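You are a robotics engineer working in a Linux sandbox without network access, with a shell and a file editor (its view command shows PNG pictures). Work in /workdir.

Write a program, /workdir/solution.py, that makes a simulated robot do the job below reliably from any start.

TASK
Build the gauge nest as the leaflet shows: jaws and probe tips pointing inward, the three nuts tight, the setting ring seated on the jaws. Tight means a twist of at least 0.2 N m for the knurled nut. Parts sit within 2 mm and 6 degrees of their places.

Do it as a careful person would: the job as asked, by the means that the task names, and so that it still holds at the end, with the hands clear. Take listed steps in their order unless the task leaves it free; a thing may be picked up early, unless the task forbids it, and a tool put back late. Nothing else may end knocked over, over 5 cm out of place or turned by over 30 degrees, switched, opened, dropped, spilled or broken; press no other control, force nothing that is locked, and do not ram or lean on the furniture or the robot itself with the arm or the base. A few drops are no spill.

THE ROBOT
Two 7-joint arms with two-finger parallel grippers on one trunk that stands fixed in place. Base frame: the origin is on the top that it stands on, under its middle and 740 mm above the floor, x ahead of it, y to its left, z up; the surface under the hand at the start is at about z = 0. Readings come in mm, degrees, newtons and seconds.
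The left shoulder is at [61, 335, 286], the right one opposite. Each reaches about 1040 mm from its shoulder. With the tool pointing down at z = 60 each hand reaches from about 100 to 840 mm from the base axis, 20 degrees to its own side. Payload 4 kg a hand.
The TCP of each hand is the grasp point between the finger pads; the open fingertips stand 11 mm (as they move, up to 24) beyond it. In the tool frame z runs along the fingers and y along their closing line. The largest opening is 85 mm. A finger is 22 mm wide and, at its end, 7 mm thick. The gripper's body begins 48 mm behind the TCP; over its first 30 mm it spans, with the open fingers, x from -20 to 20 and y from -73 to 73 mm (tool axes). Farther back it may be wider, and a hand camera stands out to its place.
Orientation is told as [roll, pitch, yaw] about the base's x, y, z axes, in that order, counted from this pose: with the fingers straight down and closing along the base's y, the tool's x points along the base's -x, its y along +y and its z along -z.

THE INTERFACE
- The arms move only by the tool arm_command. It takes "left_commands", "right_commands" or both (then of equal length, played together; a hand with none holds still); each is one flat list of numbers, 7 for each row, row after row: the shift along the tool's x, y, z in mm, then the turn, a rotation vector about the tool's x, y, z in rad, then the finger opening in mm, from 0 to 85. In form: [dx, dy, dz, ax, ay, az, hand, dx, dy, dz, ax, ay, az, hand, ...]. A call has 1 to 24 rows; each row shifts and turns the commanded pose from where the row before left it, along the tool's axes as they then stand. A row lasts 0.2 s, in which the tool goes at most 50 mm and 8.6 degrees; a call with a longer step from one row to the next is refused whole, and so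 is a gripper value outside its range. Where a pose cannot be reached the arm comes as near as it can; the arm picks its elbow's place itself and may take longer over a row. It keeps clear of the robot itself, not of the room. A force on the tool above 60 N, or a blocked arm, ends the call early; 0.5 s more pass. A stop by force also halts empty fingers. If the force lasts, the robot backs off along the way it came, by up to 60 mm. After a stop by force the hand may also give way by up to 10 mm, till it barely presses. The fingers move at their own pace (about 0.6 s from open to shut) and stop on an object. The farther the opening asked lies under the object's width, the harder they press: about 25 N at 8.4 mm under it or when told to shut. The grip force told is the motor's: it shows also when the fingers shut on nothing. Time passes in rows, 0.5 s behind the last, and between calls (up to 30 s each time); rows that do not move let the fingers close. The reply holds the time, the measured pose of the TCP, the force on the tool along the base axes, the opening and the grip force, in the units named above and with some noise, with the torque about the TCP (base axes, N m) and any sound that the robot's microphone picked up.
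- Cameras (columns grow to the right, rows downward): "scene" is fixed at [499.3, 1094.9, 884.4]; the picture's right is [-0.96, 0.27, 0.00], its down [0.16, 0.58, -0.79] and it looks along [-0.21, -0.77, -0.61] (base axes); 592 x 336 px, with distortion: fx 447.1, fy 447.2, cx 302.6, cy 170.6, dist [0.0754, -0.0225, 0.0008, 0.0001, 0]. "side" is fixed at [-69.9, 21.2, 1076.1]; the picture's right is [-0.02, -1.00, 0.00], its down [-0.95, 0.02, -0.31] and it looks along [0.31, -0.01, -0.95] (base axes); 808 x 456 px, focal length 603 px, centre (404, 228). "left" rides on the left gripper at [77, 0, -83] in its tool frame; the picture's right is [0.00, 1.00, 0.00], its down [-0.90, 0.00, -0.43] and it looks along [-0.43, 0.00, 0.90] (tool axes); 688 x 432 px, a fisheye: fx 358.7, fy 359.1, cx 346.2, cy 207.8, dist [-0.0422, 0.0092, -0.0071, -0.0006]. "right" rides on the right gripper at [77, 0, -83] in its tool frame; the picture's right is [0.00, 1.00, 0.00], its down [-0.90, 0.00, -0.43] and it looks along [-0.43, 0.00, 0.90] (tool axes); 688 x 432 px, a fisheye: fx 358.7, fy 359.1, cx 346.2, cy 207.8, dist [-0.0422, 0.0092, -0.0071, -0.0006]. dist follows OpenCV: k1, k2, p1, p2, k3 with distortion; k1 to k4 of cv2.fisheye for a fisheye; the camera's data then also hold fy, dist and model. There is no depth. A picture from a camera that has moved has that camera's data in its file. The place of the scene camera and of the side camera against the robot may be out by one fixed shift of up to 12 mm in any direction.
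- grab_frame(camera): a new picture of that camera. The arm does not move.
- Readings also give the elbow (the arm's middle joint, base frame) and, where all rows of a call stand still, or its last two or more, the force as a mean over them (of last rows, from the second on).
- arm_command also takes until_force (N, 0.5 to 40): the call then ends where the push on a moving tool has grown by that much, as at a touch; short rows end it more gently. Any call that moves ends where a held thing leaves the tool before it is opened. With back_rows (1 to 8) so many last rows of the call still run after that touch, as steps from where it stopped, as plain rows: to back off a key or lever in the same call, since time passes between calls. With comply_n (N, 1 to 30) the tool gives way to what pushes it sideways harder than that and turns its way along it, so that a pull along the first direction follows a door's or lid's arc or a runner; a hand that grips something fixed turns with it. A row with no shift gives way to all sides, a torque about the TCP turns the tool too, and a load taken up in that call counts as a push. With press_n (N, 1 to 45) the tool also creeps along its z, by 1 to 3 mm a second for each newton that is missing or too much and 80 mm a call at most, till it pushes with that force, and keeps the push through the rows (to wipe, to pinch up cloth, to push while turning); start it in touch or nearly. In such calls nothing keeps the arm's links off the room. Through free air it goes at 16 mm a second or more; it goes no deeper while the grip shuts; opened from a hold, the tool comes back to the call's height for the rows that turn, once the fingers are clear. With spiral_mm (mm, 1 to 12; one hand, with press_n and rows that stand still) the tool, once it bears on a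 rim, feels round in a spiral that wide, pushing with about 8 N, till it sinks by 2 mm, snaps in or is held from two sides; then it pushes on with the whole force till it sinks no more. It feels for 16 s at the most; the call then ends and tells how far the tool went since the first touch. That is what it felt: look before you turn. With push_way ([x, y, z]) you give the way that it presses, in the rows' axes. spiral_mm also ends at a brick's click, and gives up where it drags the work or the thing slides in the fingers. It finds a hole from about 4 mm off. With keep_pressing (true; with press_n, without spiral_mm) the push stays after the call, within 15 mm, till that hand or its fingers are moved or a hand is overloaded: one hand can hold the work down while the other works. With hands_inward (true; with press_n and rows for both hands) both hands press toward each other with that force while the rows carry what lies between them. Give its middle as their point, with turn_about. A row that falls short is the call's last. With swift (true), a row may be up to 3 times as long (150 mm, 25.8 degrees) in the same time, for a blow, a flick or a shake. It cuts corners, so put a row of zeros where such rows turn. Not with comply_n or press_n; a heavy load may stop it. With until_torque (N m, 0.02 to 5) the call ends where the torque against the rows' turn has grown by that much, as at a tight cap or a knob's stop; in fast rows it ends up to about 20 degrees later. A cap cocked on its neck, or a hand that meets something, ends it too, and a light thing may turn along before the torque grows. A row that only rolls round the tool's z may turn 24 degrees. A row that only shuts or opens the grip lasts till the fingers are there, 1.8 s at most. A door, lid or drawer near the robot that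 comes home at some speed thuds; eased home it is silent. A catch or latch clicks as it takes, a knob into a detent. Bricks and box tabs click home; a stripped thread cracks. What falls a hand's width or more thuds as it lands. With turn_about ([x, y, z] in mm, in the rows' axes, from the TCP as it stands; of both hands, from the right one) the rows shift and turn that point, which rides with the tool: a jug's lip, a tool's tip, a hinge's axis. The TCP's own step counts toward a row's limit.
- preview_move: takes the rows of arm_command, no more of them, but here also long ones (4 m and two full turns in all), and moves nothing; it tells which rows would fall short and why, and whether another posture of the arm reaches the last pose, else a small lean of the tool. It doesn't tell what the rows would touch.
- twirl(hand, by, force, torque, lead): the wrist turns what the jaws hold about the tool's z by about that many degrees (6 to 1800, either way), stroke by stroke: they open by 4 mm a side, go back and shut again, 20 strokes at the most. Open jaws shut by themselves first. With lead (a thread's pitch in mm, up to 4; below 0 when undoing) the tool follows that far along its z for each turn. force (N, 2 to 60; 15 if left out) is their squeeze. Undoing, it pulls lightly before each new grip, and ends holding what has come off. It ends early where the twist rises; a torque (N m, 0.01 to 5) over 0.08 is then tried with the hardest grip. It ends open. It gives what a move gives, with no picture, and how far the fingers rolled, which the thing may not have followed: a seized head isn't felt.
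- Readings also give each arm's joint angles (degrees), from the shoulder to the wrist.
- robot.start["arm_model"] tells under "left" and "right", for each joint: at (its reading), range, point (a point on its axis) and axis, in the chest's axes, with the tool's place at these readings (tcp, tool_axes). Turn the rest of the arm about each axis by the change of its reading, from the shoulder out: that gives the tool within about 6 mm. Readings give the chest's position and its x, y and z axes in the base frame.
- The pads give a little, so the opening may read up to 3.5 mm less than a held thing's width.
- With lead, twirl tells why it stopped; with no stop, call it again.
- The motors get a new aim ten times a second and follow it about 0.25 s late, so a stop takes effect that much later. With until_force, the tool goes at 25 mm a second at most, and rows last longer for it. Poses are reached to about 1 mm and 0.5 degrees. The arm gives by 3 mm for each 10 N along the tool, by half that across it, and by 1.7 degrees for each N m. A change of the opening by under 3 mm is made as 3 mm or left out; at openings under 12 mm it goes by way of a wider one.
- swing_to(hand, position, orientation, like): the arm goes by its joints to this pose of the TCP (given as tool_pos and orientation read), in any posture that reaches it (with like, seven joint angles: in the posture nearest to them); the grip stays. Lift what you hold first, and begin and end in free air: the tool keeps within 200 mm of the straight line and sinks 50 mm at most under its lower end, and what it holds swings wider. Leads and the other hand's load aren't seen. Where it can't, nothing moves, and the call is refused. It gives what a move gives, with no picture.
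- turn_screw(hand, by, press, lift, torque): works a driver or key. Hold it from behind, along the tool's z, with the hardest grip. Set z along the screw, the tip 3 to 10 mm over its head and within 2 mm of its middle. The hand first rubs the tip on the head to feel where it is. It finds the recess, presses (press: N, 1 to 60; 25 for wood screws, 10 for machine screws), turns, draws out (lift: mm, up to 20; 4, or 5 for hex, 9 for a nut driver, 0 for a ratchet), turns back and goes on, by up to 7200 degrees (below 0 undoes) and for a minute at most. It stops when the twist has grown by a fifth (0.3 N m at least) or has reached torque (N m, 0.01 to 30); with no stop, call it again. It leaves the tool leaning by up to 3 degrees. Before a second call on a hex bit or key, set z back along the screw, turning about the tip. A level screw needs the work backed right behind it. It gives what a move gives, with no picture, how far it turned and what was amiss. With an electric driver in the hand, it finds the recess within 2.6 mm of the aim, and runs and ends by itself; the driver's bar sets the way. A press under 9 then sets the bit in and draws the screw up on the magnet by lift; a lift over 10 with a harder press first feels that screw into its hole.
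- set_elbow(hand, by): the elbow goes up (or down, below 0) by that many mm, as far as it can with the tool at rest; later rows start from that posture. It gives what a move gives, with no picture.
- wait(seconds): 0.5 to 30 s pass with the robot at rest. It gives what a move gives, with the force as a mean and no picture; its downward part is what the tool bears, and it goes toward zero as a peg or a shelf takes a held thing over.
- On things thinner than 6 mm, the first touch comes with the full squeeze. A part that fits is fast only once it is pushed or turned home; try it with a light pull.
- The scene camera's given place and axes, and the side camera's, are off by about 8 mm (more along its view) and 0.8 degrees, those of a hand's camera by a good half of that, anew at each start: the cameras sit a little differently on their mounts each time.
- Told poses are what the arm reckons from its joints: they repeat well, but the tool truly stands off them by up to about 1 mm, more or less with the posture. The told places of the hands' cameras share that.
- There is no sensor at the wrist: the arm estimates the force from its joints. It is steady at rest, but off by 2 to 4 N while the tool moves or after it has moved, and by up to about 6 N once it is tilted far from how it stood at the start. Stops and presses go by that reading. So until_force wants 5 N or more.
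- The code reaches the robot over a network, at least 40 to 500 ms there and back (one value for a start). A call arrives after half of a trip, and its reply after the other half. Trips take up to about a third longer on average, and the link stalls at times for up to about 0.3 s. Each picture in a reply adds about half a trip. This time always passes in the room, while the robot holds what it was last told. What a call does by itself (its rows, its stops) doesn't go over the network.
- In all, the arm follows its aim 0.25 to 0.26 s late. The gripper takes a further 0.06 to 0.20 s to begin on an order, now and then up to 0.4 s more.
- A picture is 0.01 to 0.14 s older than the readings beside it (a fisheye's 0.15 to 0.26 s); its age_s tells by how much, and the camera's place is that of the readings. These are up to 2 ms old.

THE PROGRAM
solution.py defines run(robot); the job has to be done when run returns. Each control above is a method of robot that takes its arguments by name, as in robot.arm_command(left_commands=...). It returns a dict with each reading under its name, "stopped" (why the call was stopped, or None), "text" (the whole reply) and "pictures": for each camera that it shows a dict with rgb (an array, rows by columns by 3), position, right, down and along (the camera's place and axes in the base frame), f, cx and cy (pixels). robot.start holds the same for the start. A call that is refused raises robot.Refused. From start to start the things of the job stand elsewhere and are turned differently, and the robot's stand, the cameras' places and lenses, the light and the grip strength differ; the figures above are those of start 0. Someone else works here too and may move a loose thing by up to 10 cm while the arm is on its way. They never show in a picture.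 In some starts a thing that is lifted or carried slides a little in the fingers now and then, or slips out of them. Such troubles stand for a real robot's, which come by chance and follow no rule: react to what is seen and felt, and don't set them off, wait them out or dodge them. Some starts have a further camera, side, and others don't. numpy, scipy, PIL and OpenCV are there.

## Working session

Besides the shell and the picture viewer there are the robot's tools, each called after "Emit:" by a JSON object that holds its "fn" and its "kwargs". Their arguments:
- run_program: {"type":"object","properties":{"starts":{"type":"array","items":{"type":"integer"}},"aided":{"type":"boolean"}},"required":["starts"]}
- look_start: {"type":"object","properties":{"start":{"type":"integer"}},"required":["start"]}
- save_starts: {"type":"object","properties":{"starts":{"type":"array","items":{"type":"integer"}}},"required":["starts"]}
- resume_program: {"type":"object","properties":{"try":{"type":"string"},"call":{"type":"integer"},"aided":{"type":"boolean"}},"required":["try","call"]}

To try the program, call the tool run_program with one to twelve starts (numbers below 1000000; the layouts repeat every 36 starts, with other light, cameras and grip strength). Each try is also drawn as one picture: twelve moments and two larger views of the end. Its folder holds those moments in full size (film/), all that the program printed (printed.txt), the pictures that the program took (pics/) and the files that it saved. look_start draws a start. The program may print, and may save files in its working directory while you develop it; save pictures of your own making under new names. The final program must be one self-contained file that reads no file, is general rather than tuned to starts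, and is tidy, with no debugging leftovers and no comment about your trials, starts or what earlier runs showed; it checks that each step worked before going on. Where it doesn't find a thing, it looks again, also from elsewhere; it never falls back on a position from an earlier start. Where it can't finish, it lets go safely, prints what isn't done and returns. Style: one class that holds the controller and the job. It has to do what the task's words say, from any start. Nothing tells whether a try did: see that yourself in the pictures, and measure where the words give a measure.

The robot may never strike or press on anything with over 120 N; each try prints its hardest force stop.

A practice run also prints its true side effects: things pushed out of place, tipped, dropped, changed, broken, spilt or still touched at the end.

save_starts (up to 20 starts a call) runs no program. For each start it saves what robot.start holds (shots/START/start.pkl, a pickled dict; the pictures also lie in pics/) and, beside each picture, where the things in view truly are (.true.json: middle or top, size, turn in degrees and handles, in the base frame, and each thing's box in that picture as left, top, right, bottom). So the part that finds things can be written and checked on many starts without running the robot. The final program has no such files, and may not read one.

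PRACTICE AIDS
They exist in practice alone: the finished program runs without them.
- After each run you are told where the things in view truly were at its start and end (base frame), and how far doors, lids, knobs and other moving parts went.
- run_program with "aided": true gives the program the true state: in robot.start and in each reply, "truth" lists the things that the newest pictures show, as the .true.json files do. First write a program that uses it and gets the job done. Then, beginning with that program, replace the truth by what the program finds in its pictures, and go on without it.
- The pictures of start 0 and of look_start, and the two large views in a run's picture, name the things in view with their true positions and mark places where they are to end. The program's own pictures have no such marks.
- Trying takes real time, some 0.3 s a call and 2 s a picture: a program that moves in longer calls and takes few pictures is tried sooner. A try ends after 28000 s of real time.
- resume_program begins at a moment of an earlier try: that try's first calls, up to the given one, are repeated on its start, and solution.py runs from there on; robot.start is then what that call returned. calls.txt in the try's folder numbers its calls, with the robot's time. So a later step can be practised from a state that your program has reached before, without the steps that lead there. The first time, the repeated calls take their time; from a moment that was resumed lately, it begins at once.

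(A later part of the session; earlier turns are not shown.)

Emit:
{"fn": "run_program", "kwargs": {"starts": [119,120,121,122,123,148,160,163,165,170], "aided": false}}

```text
start 119: the program ran to its end; ended at 3009 s after 2159 calls; force stops 0; side effects: none; picture: runs/050_start119/film.png
truly, at the start (base frame, mm): stepped jaw middle [224.0, -398.0, 12.0], turned -151.0 degrees; probe cradle middle [601.0, -867.0, 18.0], turned 94.0 degrees; gauge probe middle [250.0, -971.0, 7.0], turned -83.0 degrees; stepped jaw middle [363.0, -339.0, 12.0], turned 82.0 degrees; probe cradle middle [482.0, -915.0, 18.0], turned -64.0 degrees; gauge probe middle [323.0, -645.0, 7.0], turned -95.0 degrees; stepped jaw middle [355.0, -273.0, 12.0], turned -22.0 degrees; probe cradle middle [394.0, -749.0, 18.0], turned -35.0 degrees; gauge probe middle [177.0, -614.0, 7.0], turned -49.0 degrees; setting ring middle [175.0, -715.0, 13.0], turned 92.0 degrees; knurled nut middle [492.0, -996.0, 7.0], turned 106.0 degrees; knurled nut middle [388.0, -664.0, 7.0], turned -145.0 degrees; knurled nut middle [489.0, -848.0, 7.0], turned 57.0 degrees; leaflet middle [587.0, 0.0, 133.0], turned -90.0 degrees; probe rest middle [293.0, -882.0, 11.0], turned -90.0 degrees; rubber boot middle [393.0, -172.0, 35.0], turned 180.0 degrees
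truly, at the end (base frame, mm): stepped jaw middle [390.0, -489.0, 24.0], turned 0.0 degrees; probe cradle middle [260.0, -488.0, 30.0], turned 180.0 degrees; gauge probe middle [258.0, -489.0, 39.0], turned 180.0 degrees; stepped jaw middle [311.0, -443.0, 24.0], turned 120.0 degrees; probe cradle middle [377.0, -420.0, 30.0], turned 59.0 degrees; gauge probe middle [377.0, -557.0, 39.0], turned -60.0 degrees; stepped jaw middle [311.0, -533.0, 24.0], turned -120.0 degrees; probe cradle middle [377.0, -555.0, 30.0], turned -60.0 degrees; gauge probe middle [378.0, -419.0, 39.0], turned 59.0 degrees; setting ring middle [338.0, -489.0, 39.0], turned 122.0 degrees; knurled nut middle [306.0, -544.0, 33.0], turned 49.0 degrees; knurled nut middle [402.0, -488.0, 33.0], turned -163.0 degrees; knurled nut middle [306.0, -433.0, 33.0], turned 8.0 degrees; dust plug middle [313.0, 295.0, 15.0], turned 180.0 degrees; probe rest middle [293.0, -882.0, 11.0], turned -90.0 degrees; outer race middle [263.0, 210.0, 13.0], turned -78.0 degrees
The gauge nest is built.

start 120: the program ran to its end; ended at 3347 s after 2187 calls; force stops 0; side effects: none; picture: runs/050_start120/film.png
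truly, at the start (base frame, mm): stepped jaw middle [479.0, 192.0, 12.0], turned 37.0 degrees; probe cradle middle [411.0, -128.0, 18.0], turned 17.0 degrees; gauge probe middle [477.0, -309.0, 7.0], turned -65.0 degrees; stepped jaw middle [463.0, 73.0, 12.0], turned -72.0 degrees; probe cradle middle [236.0, 28.0, 18.0], turned -91.0 degrees; gauge probe middle [127.0, -178.0, 7.0], turned 38.0 degrees; stepped jaw middle [398.0, 70.0, 12.0], turned -151.0 degrees; probe cradle middle [582.0, -182.0, 18.0], turned 80.0 degrees; gauge probe middle [471.0, -11.0, 7.0], turned 67.0 degrees; setting ring middle [137.0, 14.0, 13.0], turned -149.0 degrees; knurled nut middle [321.0, -390.0, 7.0], turned 143.0 degrees; knurled nut middle [282.0, -250.0, 7.0], turned 10.0 degrees; knurled nut middle [425.0, -212.0, 7.0], turned 29.0 degrees; leaflet middle [623.0, 112.0, 133.0], turned -91.0 degrees; probe rest middle [293.0, -182.0, 11.0], turned -90.0 degrees; rubber boot middle [393.0, 528.0, 35.0], turned 180.0 degrees
truly, at the end (base frame, mm): stepped jaw middle [312.0, 167.0, 24.0], turned -120.0 degrees; probe cradle middle [377.0, 144.0, 30.0], turned 120.0 degrees; gauge probe middle [378.0, 143.0, 39.0], turned -60.0 degrees; stepped jaw middle [391.0, 212.0, 24.0], turned 0.0 degrees; probe cradle middle [377.0, 280.0, 30.0], turned -120.0 degrees; gauge probe middle [378.0, 282.0, 39.0], turned 60.0 degrees; stepped jaw middle [312.0, 257.0, 24.0], turned 120.0 degrees; probe cradle middle [260.0, 212.0, 30.0], turned -180.0 degrees; gauge probe middle [258.0, 212.0, 39.0], turned 180.0 degrees; setting ring middle [338.0, 212.0, 39.0], turned -74.0 degrees; knurled nut middle [306.0, 267.0, 33.0], turned -174.0 degrees; knurled nut middle [402.0, 212.0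, 33.0], turned -83.0 degrees; knurled nut middle [306.0, 156.0, 33.0], turned 41.0 degrees; probe rest middle [293.0, -182.0, 11.0], turned -90.0 degrees; steel ball middle [229.0, 517.0, 16.0], turned 180.0 degrees; steel ball middle [297.0, 553.0, 16.0], turned 180.0 degrees
Setback: a cradle slipped out of the fingers
Setback: a cradle lies otherwise than it seemed from afar
The gauge nest is built.

start 121: the program ran to its end; ended at 3852 s after 2405 calls; force stops 0; side effects: none; picture: runs/050_start121/film.png
truly, at the start (base frame, mm): stepped jaw middle [391.0, 270.0, 12.0], turned -79.0 degrees; probe cradle middle [539.0, -292.0, 18.0], turned 164.0 degrees; gauge probe middle [256.0, 15.0, 12.0], turned -120.0 degrees; stepped jaw middle [436.0, -31.0, 12.0], turned 17.0 degrees; probe cradle middle [264.0, -450.0, 18.0], turned -148.0 degrees; gauge probe middle [99.0, -163.0, 7.0], turned -79.0 degrees; stepped jaw middle [440.0, 34.0, 12.0], turned -141.0 degrees; probe cradle middle [393.0, -470.0, 18.0], turned -171.0 degrees; gauge probe middle [158.0, -51.0, 7.0], turned -80.0 degrees; setting ring middle [390.0, -151.0, 13.0], turned 144.0 degrees; knurled nut middle [464.0, -317.0, 7.0], turned 59.0 degrees; knurled nut middle [135.0, -369.0, 7.0], turned -22.0 degrees; knurled nut middle [407.0, -269.0, 7.0], turned 37.0 degrees; leaflet middle [593.0, -32.0, 133.0], turned -87.0 degrees; probe rest middle [293.0, -282.0, 11.0], turned -90.0 degrees; rubber boot middle [393.0, 428.0, 35.0], turned 180.0 degrees
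truly, at the end (base frame, mm): stepped jaw middle [390.0, 112.0, 24.0], turned 0.0 degrees; probe cradle middle [377.0, 44.0, 30.0], turned -60.0 degrees; gauge probe middle [378.0, 43.0, 39.0], turned -60.0 degrees; stepped jaw middle [312.0, 158.0, 24.0], turned 120.0 degrees; probe cradle middle [260.0, 112.0, 30.0], turned 0.0 degrees; gauge probe middle [378.0, 180.0, 39.0], turned 60.0 degrees; stepped jaw middle [312.0, 67.0, 24.0], turned -120.0 degrees; probe cradle middle [377.0, 179.0, 30.0], turned 60.0 degrees; gauge probe middle [258.0, 111.0, 39.0], turned -180.0 degrees; setting ring middle [338.0, 113.0, 39.0], turned 173.0 degrees; knurled nut middle [306.0, 167.0, 33.0], turned -3.0 degrees; knurled nut middle [402.0, 112.0, 33.0], turned -156.0 degrees; knurled nut middle [306.0, 56.0, 33.0], turned 94.0 degrees; outer race middle [263.0, 810.0, 13.0], turned -78.0 degrees; probe rest middle [293.0, -282.0, 11.0], turned -90.0 degrees; steel ball middle [229.0, 453.0, 16.0], turned 180.0 degrees
Setback: the fingers did not close on a jaw
Setback: a jaw is no longer where it was seen
Setback: a jaw slipped out of the fingers
Setback: a jaw slipped out of the fingers
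The gauge nest is built.

start 122: the program ran to its end; ended at 1297 s after 682 calls; force stops 0; side effects: none; picture: runs/050_start122/film.png
truly, at the start (base frame, mm): stepped jaw middle [81.0, 86.0, 12.0], turned -105.0 degrees; probe cradle middle [413.0, -244.0, 18.0], turned 177.0 degrees; gauge probe middle [177.0, -48.0, 7.0], turned 93.0 degrees; stepped jaw middle [216.0, 182.0, 12.0], turned 81.0 degrees; probe cradle middle [512.0, -485.0, 18.0], turned -60.0 degrees; gauge probe middle [170.0, -123.0, 7.0], turned 33.0 degrees; stepped jaw middle [461.0, 232.0, 12.0], turned 112.0 degrees; probe cradle middle [329.0, -154.0, 18.0], turned 155.0 degrees; gauge probe middle [467.0, -186.0, 7.0], turned -143.0 degrees; setting ring middle [266.0, -421.0, 13.0], turned -102.0 degrees; knurled nut middle [421.0, -337.0, 7.0], turned -119.0 degrees; knurled nut middle [181.0, -331.0, 7.0], turned -8.0 degrees; knurled nut middle [410.0, -478.0, 7.0], turned -72.0 degrees; leaflet middle [619.0, -77.0, 133.0], turned -91.0 degrees; probe rest middle [293.0, -332.0, 11.0], turned -90.0 degrees; rubber boot middle [393.0, 378.0, 35.0], turned -180.0 degrees
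truly, at the end (base frame, mm): stepped jaw middle [312.0, 17.0, 24.0], turned -120.0 degrees; probe cradle middle [377.0, -5.0, 30.0], turned -60.0 degrees; gauge probe middle [378.0, 132.0, 39.0], turned 60.0 degrees; stepped jaw middle [391.0, 62.0, 24.0], turned 0.0 degrees; probe cradle middle [377.0, 130.0, 30.0], turned 60.0 degrees; gauge probe middle [259.0, 62.0, 39.0], turned -180.0 degrees; stepped jaw middle [312.0, 107.0, 24.0], turned 120.0 degrees; probe cradle middle [260.0, 62.0, 30.0], turned -180.0 degrees; gauge probe middle [377.0, -6.0, 39.0], turned -60.0 degrees; setting ring middle [338.0, 62.0, 39.0], turned -58.0 degrees; knurled nut middle [306.0, 7.0, 33.0], turned -89.0 degrees; knurled nut middle [306.0, 117.0, 33.0], turned 38.0 degrees; knurled nut middle [402.0, 62.0, 33.0], turned -73.0 degrees; probe rest middle [293.0, -332.0, 11.0], turned -90.0 degrees; steel ball middle [229.0, 403.0, 16.0], turned 180.0 degrees; steel ball middle [263.0, 403.0, 16.0], turned 180.0 degrees
The gauge nest is built.

start 123: the program ran to its end; ended at 1390 s after 705 calls; force stops 0; side effects: none; picture: runs/050_start123/film.png
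truly, at the start (base frame, mm): stepped jaw middle [486.0, -199.0, 12.0], turned 108.0 degrees; probe cradle middle [338.0, -418.0, 18.0], turned 154.0 degrees; gauge probe middle [269.0, -489.0, 7.0], turned 126.0 degrees; stepped jaw middle [166.0, -259.0, 12.0], turned -27.0 degrees; probe cradle middle [236.0, -831.0, 18.0], turned -27.0 degrees; gauge probe middle [451.0, -444.0, 7.0], turned -102.0 degrees; stepped jaw middle [447.0, -81.0, 12.0], turned 151.0 degrees; probe cradle middle [383.0, -550.0, 18.0], turned 66.0 degrees; gauge probe middle [87.0, -506.0, 7.0], turned -93.0 degrees; setting ring middle [384.0, -822.0, 13.0], turned -37.0 degrees; knurled nut middle [26.0, -628.0, 7.0], turned -99.0 degrees; knurled nut middle [410.0, -663.0, 7.0], turned -39.0 degrees; knurled nut middle [435.0, -574.0, 7.0], turned -73.0 degrees; rubber boot middle [393.0, 28.0, 35.0], turned -180.0 degrees; leaflet middle [631.0, -372.0, 133.0], turned -91.0 degrees; steel ball middle [297.0, 17.0, 16.0], turned -180.0 degrees
truly, at the end (base frame, mm): stepped jaw middle [390.0, -288.0, 24.0], turned 0.0 degrees; probe cradle middle [260.0, -288.0, 30.0], turned 0.0 degrees; gauge probe middle [378.0, -219.0, 39.0], turned 59.0 degrees; stepped jaw middle [312.0, -334.0, 24.0], turned -120.0 degrees; probe cradle middle [377.0, -220.0, 30.0], turned -121.0 degrees; gauge probe middle [378.0, -358.0, 39.0], turned -60.0 degrees; stepped jaw middle [311.0, -243.0, 24.0], turned 120.0 degrees; probe cradle middle [377.0, -356.0, 30.0], turned 120.0 degrees; gauge probe middle [259.0, -289.0, 39.0], turned -180.0 degrees; setting ring middle [338.0, -288.0, 39.0], turned -7.0 degrees; knurled nut middle [306.0, -233.0, 33.0], turned -56.0 degrees; knurled nut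 middle [306.0, -343.0, 33.0], turned 18.0 degrees; knurled nut middle [402.0, -288.0, 33.0], turned -149.0 degrees; leaflet middle [587.0, 200.0, 133.0], turned -90.0 degrees; probe rest middle [293.0, -682.0, 11.0], turned -90.0 degrees; steel ball middle [297.0, 53.0, 16.0], turned 180.0 degrees
Setback: a jaw slipped out of the fingers
The gauge nest is built.

start 148: the program ran to its end; ended at 1274 s after 678 calls; force stops 0; side effects: none; picture: runs/050_start148/film.png
truly, at the start (base frame, mm): stepped jaw middle [303.0, -349.0, 12.0], turned -93.0 degrees; probe cradle middle [443.0, -777.0, 18.0], turned -134.0 degrees; gauge probe middle [343.0, -698.0, 7.0], turned 177.0 degrees; stepped jaw middle [427.0, -303.0, 12.0], turned -84.0 degrees; probe cradle middle [88.0, -882.0, 18.0], turned -123.0 degrees; gauge probe middle [169.0, -838.0, 7.0], turned 63.0 degrees; stepped jaw middle [206.0, -394.0, 12.0], turned 66.0 degrees; probe cradle middle [362.0, -791.0, 18.0], turned 5.0 degrees; gauge probe middle [340.0, -1093.0, 7.0], turned -7.0 degrees; setting ring middle [133.0, -629.0, 13.0], turned -116.0 degrees; knurled nut middle [389.0, -1006.0, 7.0], turned 36.0 degrees; knurled nut middle [462.0, -631.0, 7.0], turned -24.0 degrees; knurled nut middle [222.0, -734.0, 7.0], turned -35.0 degrees; leaflet middle [587.0, 0.0, 133.0], turned -90.0 degrees; probe rest middle [293.0, -882.0, 11.0], turned -90.0 degrees; rubber boot middle [393.0, -172.0, 35.0], turned -180.0 degrees
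truly, at the end (base frame, mm): stepped jaw middle [312.0, -442.0, 24.0], turned 120.0 degrees; probe cradle middle [260.0, -488.0, 30.0], turned -180.0 degrees; gauge probe middle [377.0, -556.0, 39.0], turned -61.0 degrees; stepped jaw middle [312.0, -533.0, 24.0], turned -120.0 degrees; probe cradle middle [377.0, -555.0, 30.0], turned -61.0 degrees; gauge probe middle [378.0, -420.0, 39.0], turned 60.0 degrees; stepped jaw middle [391.0, -488.0, 24.0], turned 0.0 degrees; probe cradle middle [377.0, -421.0, 30.0], turned 60.0 degrees; gauge probe middle [258.0, -488.0, 39.0], turned -180.0 degrees; setting ring middle [338.0, -488.0, 39.0], turned -86.0 degrees; knurled nut middle [306.0, -543.0, 33.0], turned -8.0 degrees; knurled nut middle [306.0, -433.0, 33.0], turned -51.0 degrees; knurled nut middle [402.0, -488.0, 33.0], turned -17.0 degrees; thumb nut middle [253.0, 545.0, 7.0], turned -180.0 degrees; roller rest middle [128.0, 578.0, 10.0], turned -90.0 degrees; probe rest middle [293.0, -882.0, 11.0], turned -90.0 degrees
The gauge nest is built.

start 160: the program ran to its end; ended at 1386 s after 690 calls; force stops 0; side effects: none; picture: runs/050_start160/film.png
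truly, at the start (base frame, mm): stepped jaw middle [338.0, -137.0, 12.0], turned 32.0 degrees; probe cradle middle [326.0, -595.0, 18.0], turned -59.0 degrees; gauge probe middle [460.0, -739.0, 7.0], turned 37.0 degrees; stepped jaw middle [178.0, -248.0, 12.0], turned -73.0 degrees; probe cradle middle [463.0, -544.0, 18.0], turned 128.0 degrees; gauge probe middle [309.0, -485.0, 7.0], turned -80.0 degrees; stepped jaw middle [214.0, -339.0, 12.0], turned 138.0 degrees; probe cradle middle [247.0, -481.0, 18.0], turned -175.0 degrees; gauge probe middle [372.0, -486.0, 7.0], turned -153.0 degrees; setting ring middle [403.0, -849.0, 13.0], turned -159.0 degrees; knurled nut middle [279.0, -746.0, 7.0], turned 17.0 degrees; knurled nut middle [394.0, -585.0, 7.0], turned 82.0 degrees; knurled nut middle [156.0, -682.0, 7.0], turned -88.0 degrees; rubber boot middle [393.0, 28.0, 35.0], turned 180.0 degrees; steel ball middle [297.0, 17.0, 16.0], turned 180.0 degrees; steel ball middle [263.0, 17.0, 16.0], turned 180.0 degrees
truly, at the end (base frame, mm): stepped jaw middle [312.0, -243.0, 24.0], turned 120.0 degrees; probe cradle middle [377.0, -355.0, 30.0], turned -60.0 degrees; gauge probe middle [378.0, -219.0, 39.0], turned 60.0 degrees; stepped jaw middle [390.0, -288.0, 24.0], turned 0.0 degrees; probe cradle middle [377.0, -221.0, 30.0], turned -120.0 degrees; gauge probe middle [377.0, -357.0, 39.0], turned -60.0 degrees; stepped jaw middle [311.0, -334.0, 24.0], turned -120.0 degrees; probe cradle middle [260.0, -288.0, 30.0], turned 0.0 degrees; gauge probe middle [258.0, -288.0, 39.0], turned 180.0 degrees; setting ring middle [337.0, -288.0, 39.0], turned -129.0 degrees; knurled nut middle [306.0, -344.0, 33.0], turned 139.0 degrees; knurled nut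 middle [402.0, -288.0, 33.0], turned 12.0 degrees; knurled nut middle [306.0, -233.0, 33.0], turned -69.0 degrees; leaflet middle [587.0, 200.0, 133.0], turned -90.0 degrees; probe rest middle [293.0, -682.0, 11.0], turned -90.0 degrees; steel ball middle [297.0, 53.0, 16.0], turned 180.0 degrees
The gauge nest is built.

start 163: the program ran to its end; ended at 1500 s after 768 calls; force stops 0; side effects: none; picture: runs/050_start163/film.png
truly, at the start (base frame, mm): stepped jaw middle [143.0, 21.0, 12.0], turned 78.0 degrees; probe cradle middle [53.0, -219.0, 18.0], turned -24.0 degrees; gauge probe middle [241.0, -678.0, 7.0], turned -91.0 degrees; stepped jaw middle [226.0, -35.0, 12.0], turned 150.0 degrees; probe cradle middle [38.0, -663.0, 18.0], turned -100.0 degrees; gauge probe middle [309.0, -392.0, 7.0], turned 93.0 degrees; stepped jaw middle [41.0, -146.0, 12.0], turned 166.0 degrees; probe cradle middle [344.0, -285.0, 18.0], turned 133.0 degrees; gauge probe middle [165.0, -467.0, 7.0], turned -137.0 degrees; setting ring middle [238.0, -379.0, 13.0], turned 86.0 degrees; knurled nut middle [310.0, -613.0, 7.0], turned 67.0 degrees; knurled nut middle [364.0, -353.0, 7.0], turned 93.0 degrees; knurled nut middle [329.0, -710.0, 7.0], turned -125.0 degrees; leaflet middle [522.0, -285.0, 133.0], turned -89.0 degrees; probe rest middle [193.0, -582.0, 11.0], turned -90.0 degrees; rubber boot middle [293.0, 128.0, 35.0], turned 180.0 degrees
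truly, at the end (base frame, mm): stepped jaw middle [212.0, -143.0, 24.0], turned 120.0 degrees; probe cradle middle [160.0, -188.0, 30.0], turned -180.0 degrees; gauge probe middle [277.0, -120.0, 39.0], turned 60.0 degrees; stepped jaw middle [290.0, -188.0, 24.0], turned 0.0 degrees; probe cradle middle [277.0, -121.0, 30.0], turned 60.0 degrees; gauge probe middle [277.0, -257.0, 39.0], turned -60.0 degrees; stepped jaw middle [212.0, -234.0, 24.0], turned -120.0 degrees; probe cradle middle [277.0, -256.0, 30.0], turned 120.0 degrees; gauge probe middle [159.0, -188.0, 39.0], turned -180.0 degrees; setting ring middle [238.0, -189.0, 39.0], turned 112.0 degrees; knurled nut middle [206.0, -244.0, 33.0], turned 106.0 degrees; knurled nut middle [206.0, -133.0, 33.0], turned 66.0 degrees; knurled nut middle [302.0, -188.0, 33.0], turned -64.0 degrees; leaflet middle [487.0, 300.0, 133.0], turned -90.0 degrees; cage ring middle [303.0, 337.0, 6.0], turned 180.0 degrees; inner race middle [300.0, 425.0, 17.0], turned -70.0 degrees
Setback: a jaw slipped out of the fingers
Setback: a cradle slipped out of the fingers
Setback: a cradle is no longer where it was seen
The gauge nest is built.

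start 165: the program ran to its end; ended at 2460 s after 1720 calls; force stops 0; side effects: none; picture: runs/050_start165/film.png
truly, at the start (base frame, mm): stepped jaw middle [473.0, 395.0, 12.0], turned -96.0 degrees; probe cradle middle [409.0, -172.0, 18.0], turned 36.0 degrees; gauge probe middle [399.0, 30.0, 7.0], turned 149.0 degrees; stepped jaw middle [196.0, 323.0, 12.0], turned -133.0 degrees; probe cradle middle [539.0, -264.0, 18.0], turned -122.0 degrees; gauge probe middle [440.0, -32.0, 7.0], turned 5.0 degrees; stepped jaw middle [398.0, 343.0, 12.0], turned -116.0 degrees; probe cradle middle [430.0, 123.0, 18.0], turned 52.0 degrees; gauge probe middle [359.0, -355.0, 7.0], turned 18.0 degrees; setting ring middle [114.0, 18.0, 13.0], turned 22.0 degrees; knurled nut middle [327.0, -23.0, 7.0], turned 150.0 degrees; knurled nut middle [93.0, -214.0, 7.0], turned -56.0 degrees; knurled nut middle [420.0, -285.0, 7.0], turned 174.0 degrees; rubber boot middle [393.0, 528.0, 35.0], turned 180.0 degrees; leaflet middle [621.0, 76.0, 133.0], turned -87.0 degrees; steel ball middle [297.0, 517.0, 16.0], turned 180.0 degrees
truly, at the end (base frame, mm): stepped jaw middle [391.0, 212.0, 24.0], turned 0.0 degrees; probe cradle middle [377.0, 279.0, 30.0], turned 60.0 degrees; gauge probe middle [378.0, 144.0, 39.0], turned -60.0 degrees; stepped jaw middle [312.0, 167.0, 24.0], turned -120.0 degrees; probe cradle middle [377.0, 145.0, 30.0], turned -60.0 degrees; gauge probe middle [378.0, 281.0, 39.0], turned 60.0 degrees; stepped jaw middle [312.0, 257.0, 24.0], turned 120.0 degrees; probe cradle middle [260.0, 212.0, 30.0], turned 0.0 degrees; gauge probe middle [258.0, 212.0, 39.0], turned -180.0 degrees; setting ring middle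 [338.0, 212.0, 39.0], turned -8.0 degrees; knurled nut middle [402.0, 212.0, 33.0], turned 129.0 degrees; knurled nut middle [306.0, 267.0, 33.0], turned -79.0 degrees; knurled nut middle [306.0, 156.0, 33.0], turned -22.0 degrees; probe rest middle [293.0, -182.0, 11.0], turned -90.0 degrees; outer race middle [263.0, 910.0, 13.0], turned -78.0 degrees; steel ball middle [229.0, 553.0, 16.0], turned 180.0 degrees
Setback: a jaw slipped out of the fingers
Setback: a nut slipped out of the fingers
Setback: a cradle slipped out of the fingers
Setback: a probe slipped out of the fingers
Setback: a probe is no longer where it was seen
Setback: a probe lies otherwise than it seemed from afar
Setback: a probe lies otherwise than it seemed from afar
Setback: a probe lies otherwise than it seemed from afar
Setback: a probe lies otherwise than it seemed from afar
Setback: the fingers did not close on a probe
Setback: the fingers did not close on a probe
Setback: a probe lies otherwise than it seemed from afar
Setback: a probe lies otherwise than it seemed from afar
Setback: the fingers did not close on a probe
The gauge nest is built.

start 170: the program ran to its end; ended at 1266 s after 655 calls; force stops 0; side effects: none; picture: runs/050_start170/film.png
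truly, at the start (base frame, mm): stepped jaw middle [357.0, 371.0, 12.0], turned -169.0 degrees; probe cradle middle [292.0, 76.0, 18.0], turned -6.0 degrees; gauge probe middle [474.0, -217.0, 7.0], turned -64.0 degrees; stepped jaw middle [458.0, 419.0, 12.0], turned -146.0 degrees; probe cradle middle [396.0, -132.0, 18.0], turned 114.0 degrees; gauge probe middle [334.0, -313.0, 7.0], turned 172.0 degrees; stepped jaw middle [465.0, 107.0, 12.0], turned -113.0 degrees; probe cradle middle [373.0, 61.0, 18.0], turned 71.0 degrees; gauge probe middle [469.0, -108.0, 7.0], turned 127.0 degrees; setting ring middle [213.0, -18.0, 13.0], turned 160.0 degrees; knurled nut middle [554.0, -217.0, 7.0], turned -45.0 degrees; knurled nut middle [425.0, -295.0, 7.0], turned 161.0 degrees; knurled nut middle [450.0, -2.0, 7.0], turned 162.0 degrees; rubber boot middle [393.0, 528.0, 35.0], turned -180.0 degrees; leaflet middle [623.0, 100.0, 133.0], turned -92.0 degrees; probe rest middle [293.0, -182.0, 11.0], turned -90.0 degrees
truly, at the end (base frame, mm): stepped jaw middle [312.0, 257.0, 24.0], turned 120.0 degrees; probe cradle middle [260.0, 212.0, 30.0], turned 0.0 degrees; gauge probe middle [378.0, 282.0, 39.0], turned 60.0 degrees; stepped jaw middle [391.0, 212.0, 24.0], turned 0.0 degrees; probe cradle middle [377.0, 280.0, 30.0], turned 60.0 degrees; gauge probe middle [259.0, 212.0, 39.0], turned 180.0 degrees; stepped jaw middle [312.0, 167.0, 24.0], turned -120.0 degrees; probe cradle middle [377.0, 145.0, 30.0], turned 120.0 degrees; gauge probe middle [378.0, 143.0, 39.0], turned -60.0 degrees; setting ring middle [339.0, 212.0, 39.0], turned 145.0 degrees; knurled nut middle [402.0, 212.0, 33.0], turned 62.0 degrees; knurled nut middle [306.0, 267.0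, 33.0], turned -34.0 degrees; knurled nut middle [306.0, 157.0, 33.0], turned 106.0 degrees; probe rest middle [293.0, -182.0, 11.0], turned -90.0 degrees; outer race middle [263.0, 910.0, 13.0], turned -78.0 degrees; steel ball middle [229.0, 553.0, 16.0], turned 180.0 degrees
The gauge nest is built.
```

View /workdir/runs/050_start165/film.png

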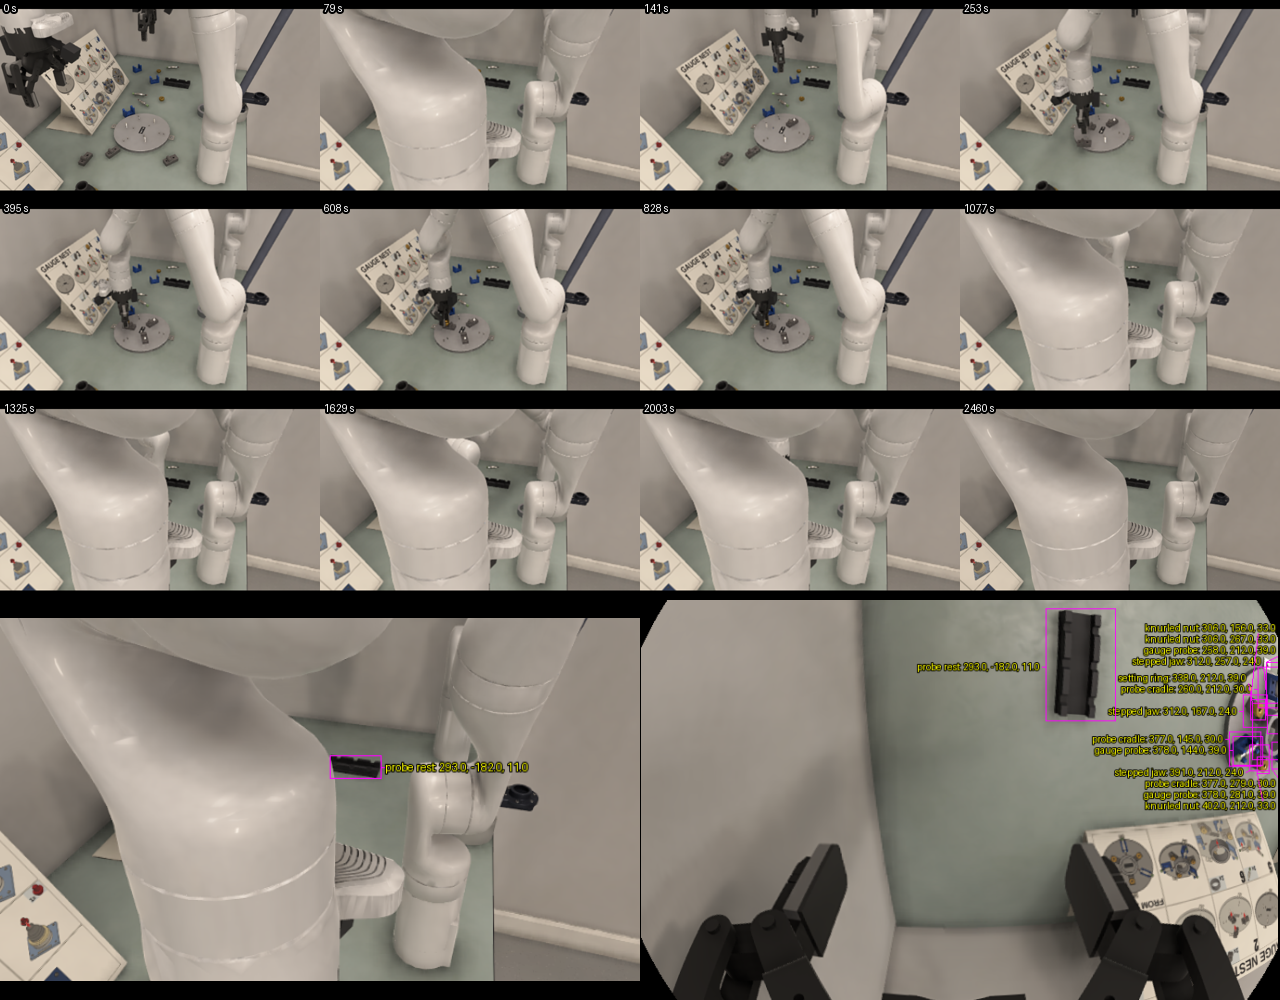

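View /workdir/runs/050_start121/film.png

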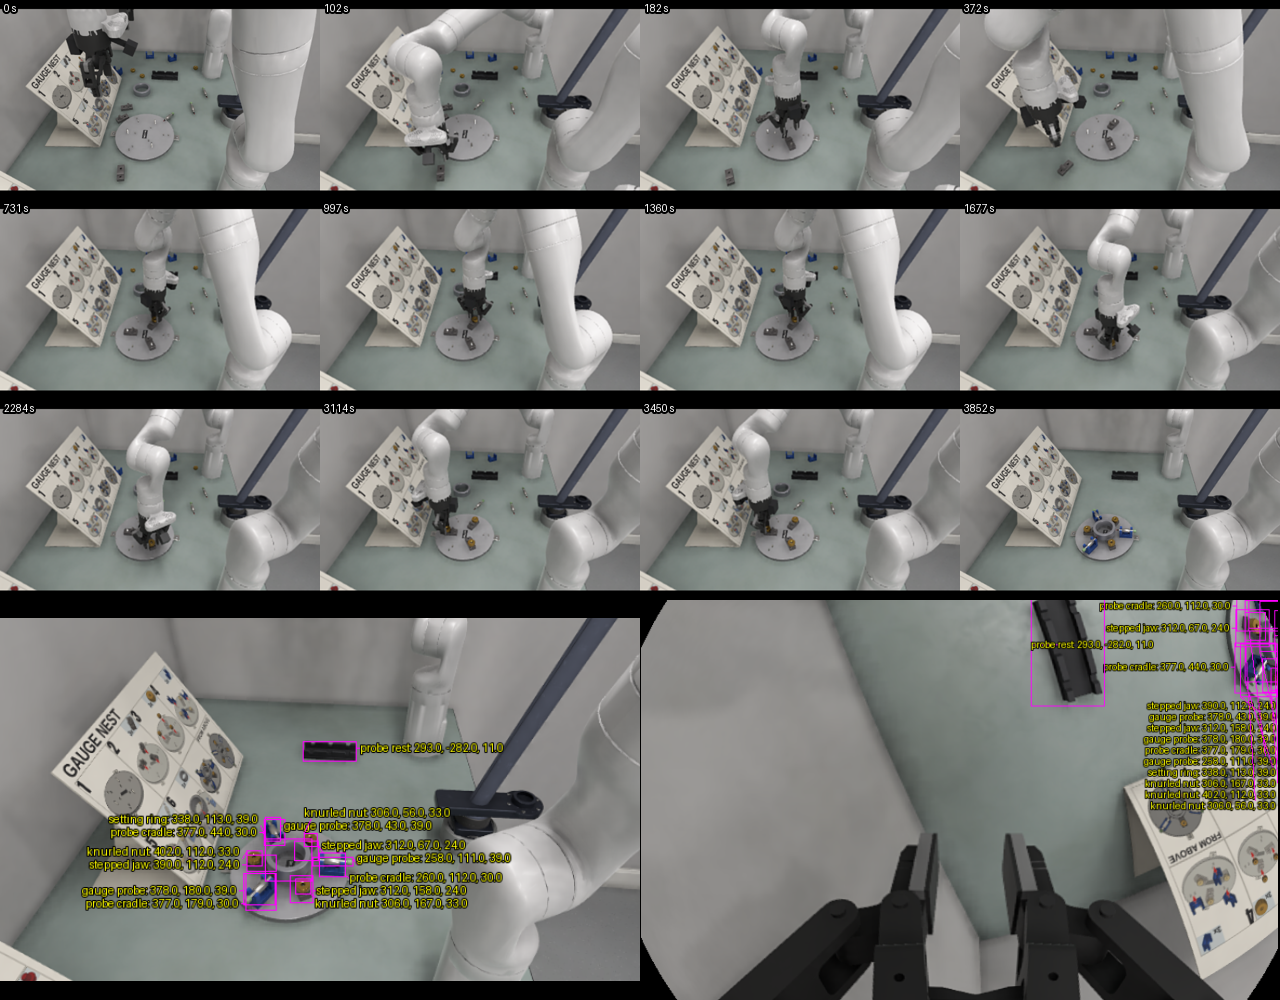

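```bash
cd /workdir && cmp solution.py runs/050_start165/solution.py && cmp solution.py final_050.py && echo "same file as in the last batch"; grep -n -i "truth\|pickle\|open(\|start [0-9]\|trial\|debug" solution.py; grep -c "^class " solution.py; grep -n "^class " solution.py; grep -c slipped runs/050_*/printed.txt
```

```text
same file as in the last batch
1
1159:class NestBuilder:
runs/050_start119/printed.txt:0
runs/050_start120/printed.txt:1
runs/050_start121/printed.txt:2
runs/050_start122/printed.txt:0
runs/050_start123/printed.txt:1
runs/050_start148/printed.txt:0
runs/050_start160/printed.txt:0
runs/050_start163/printed.txt:2
runs/050_start165/printed.txt:4
runs/050_start170/printed.txt:0
```

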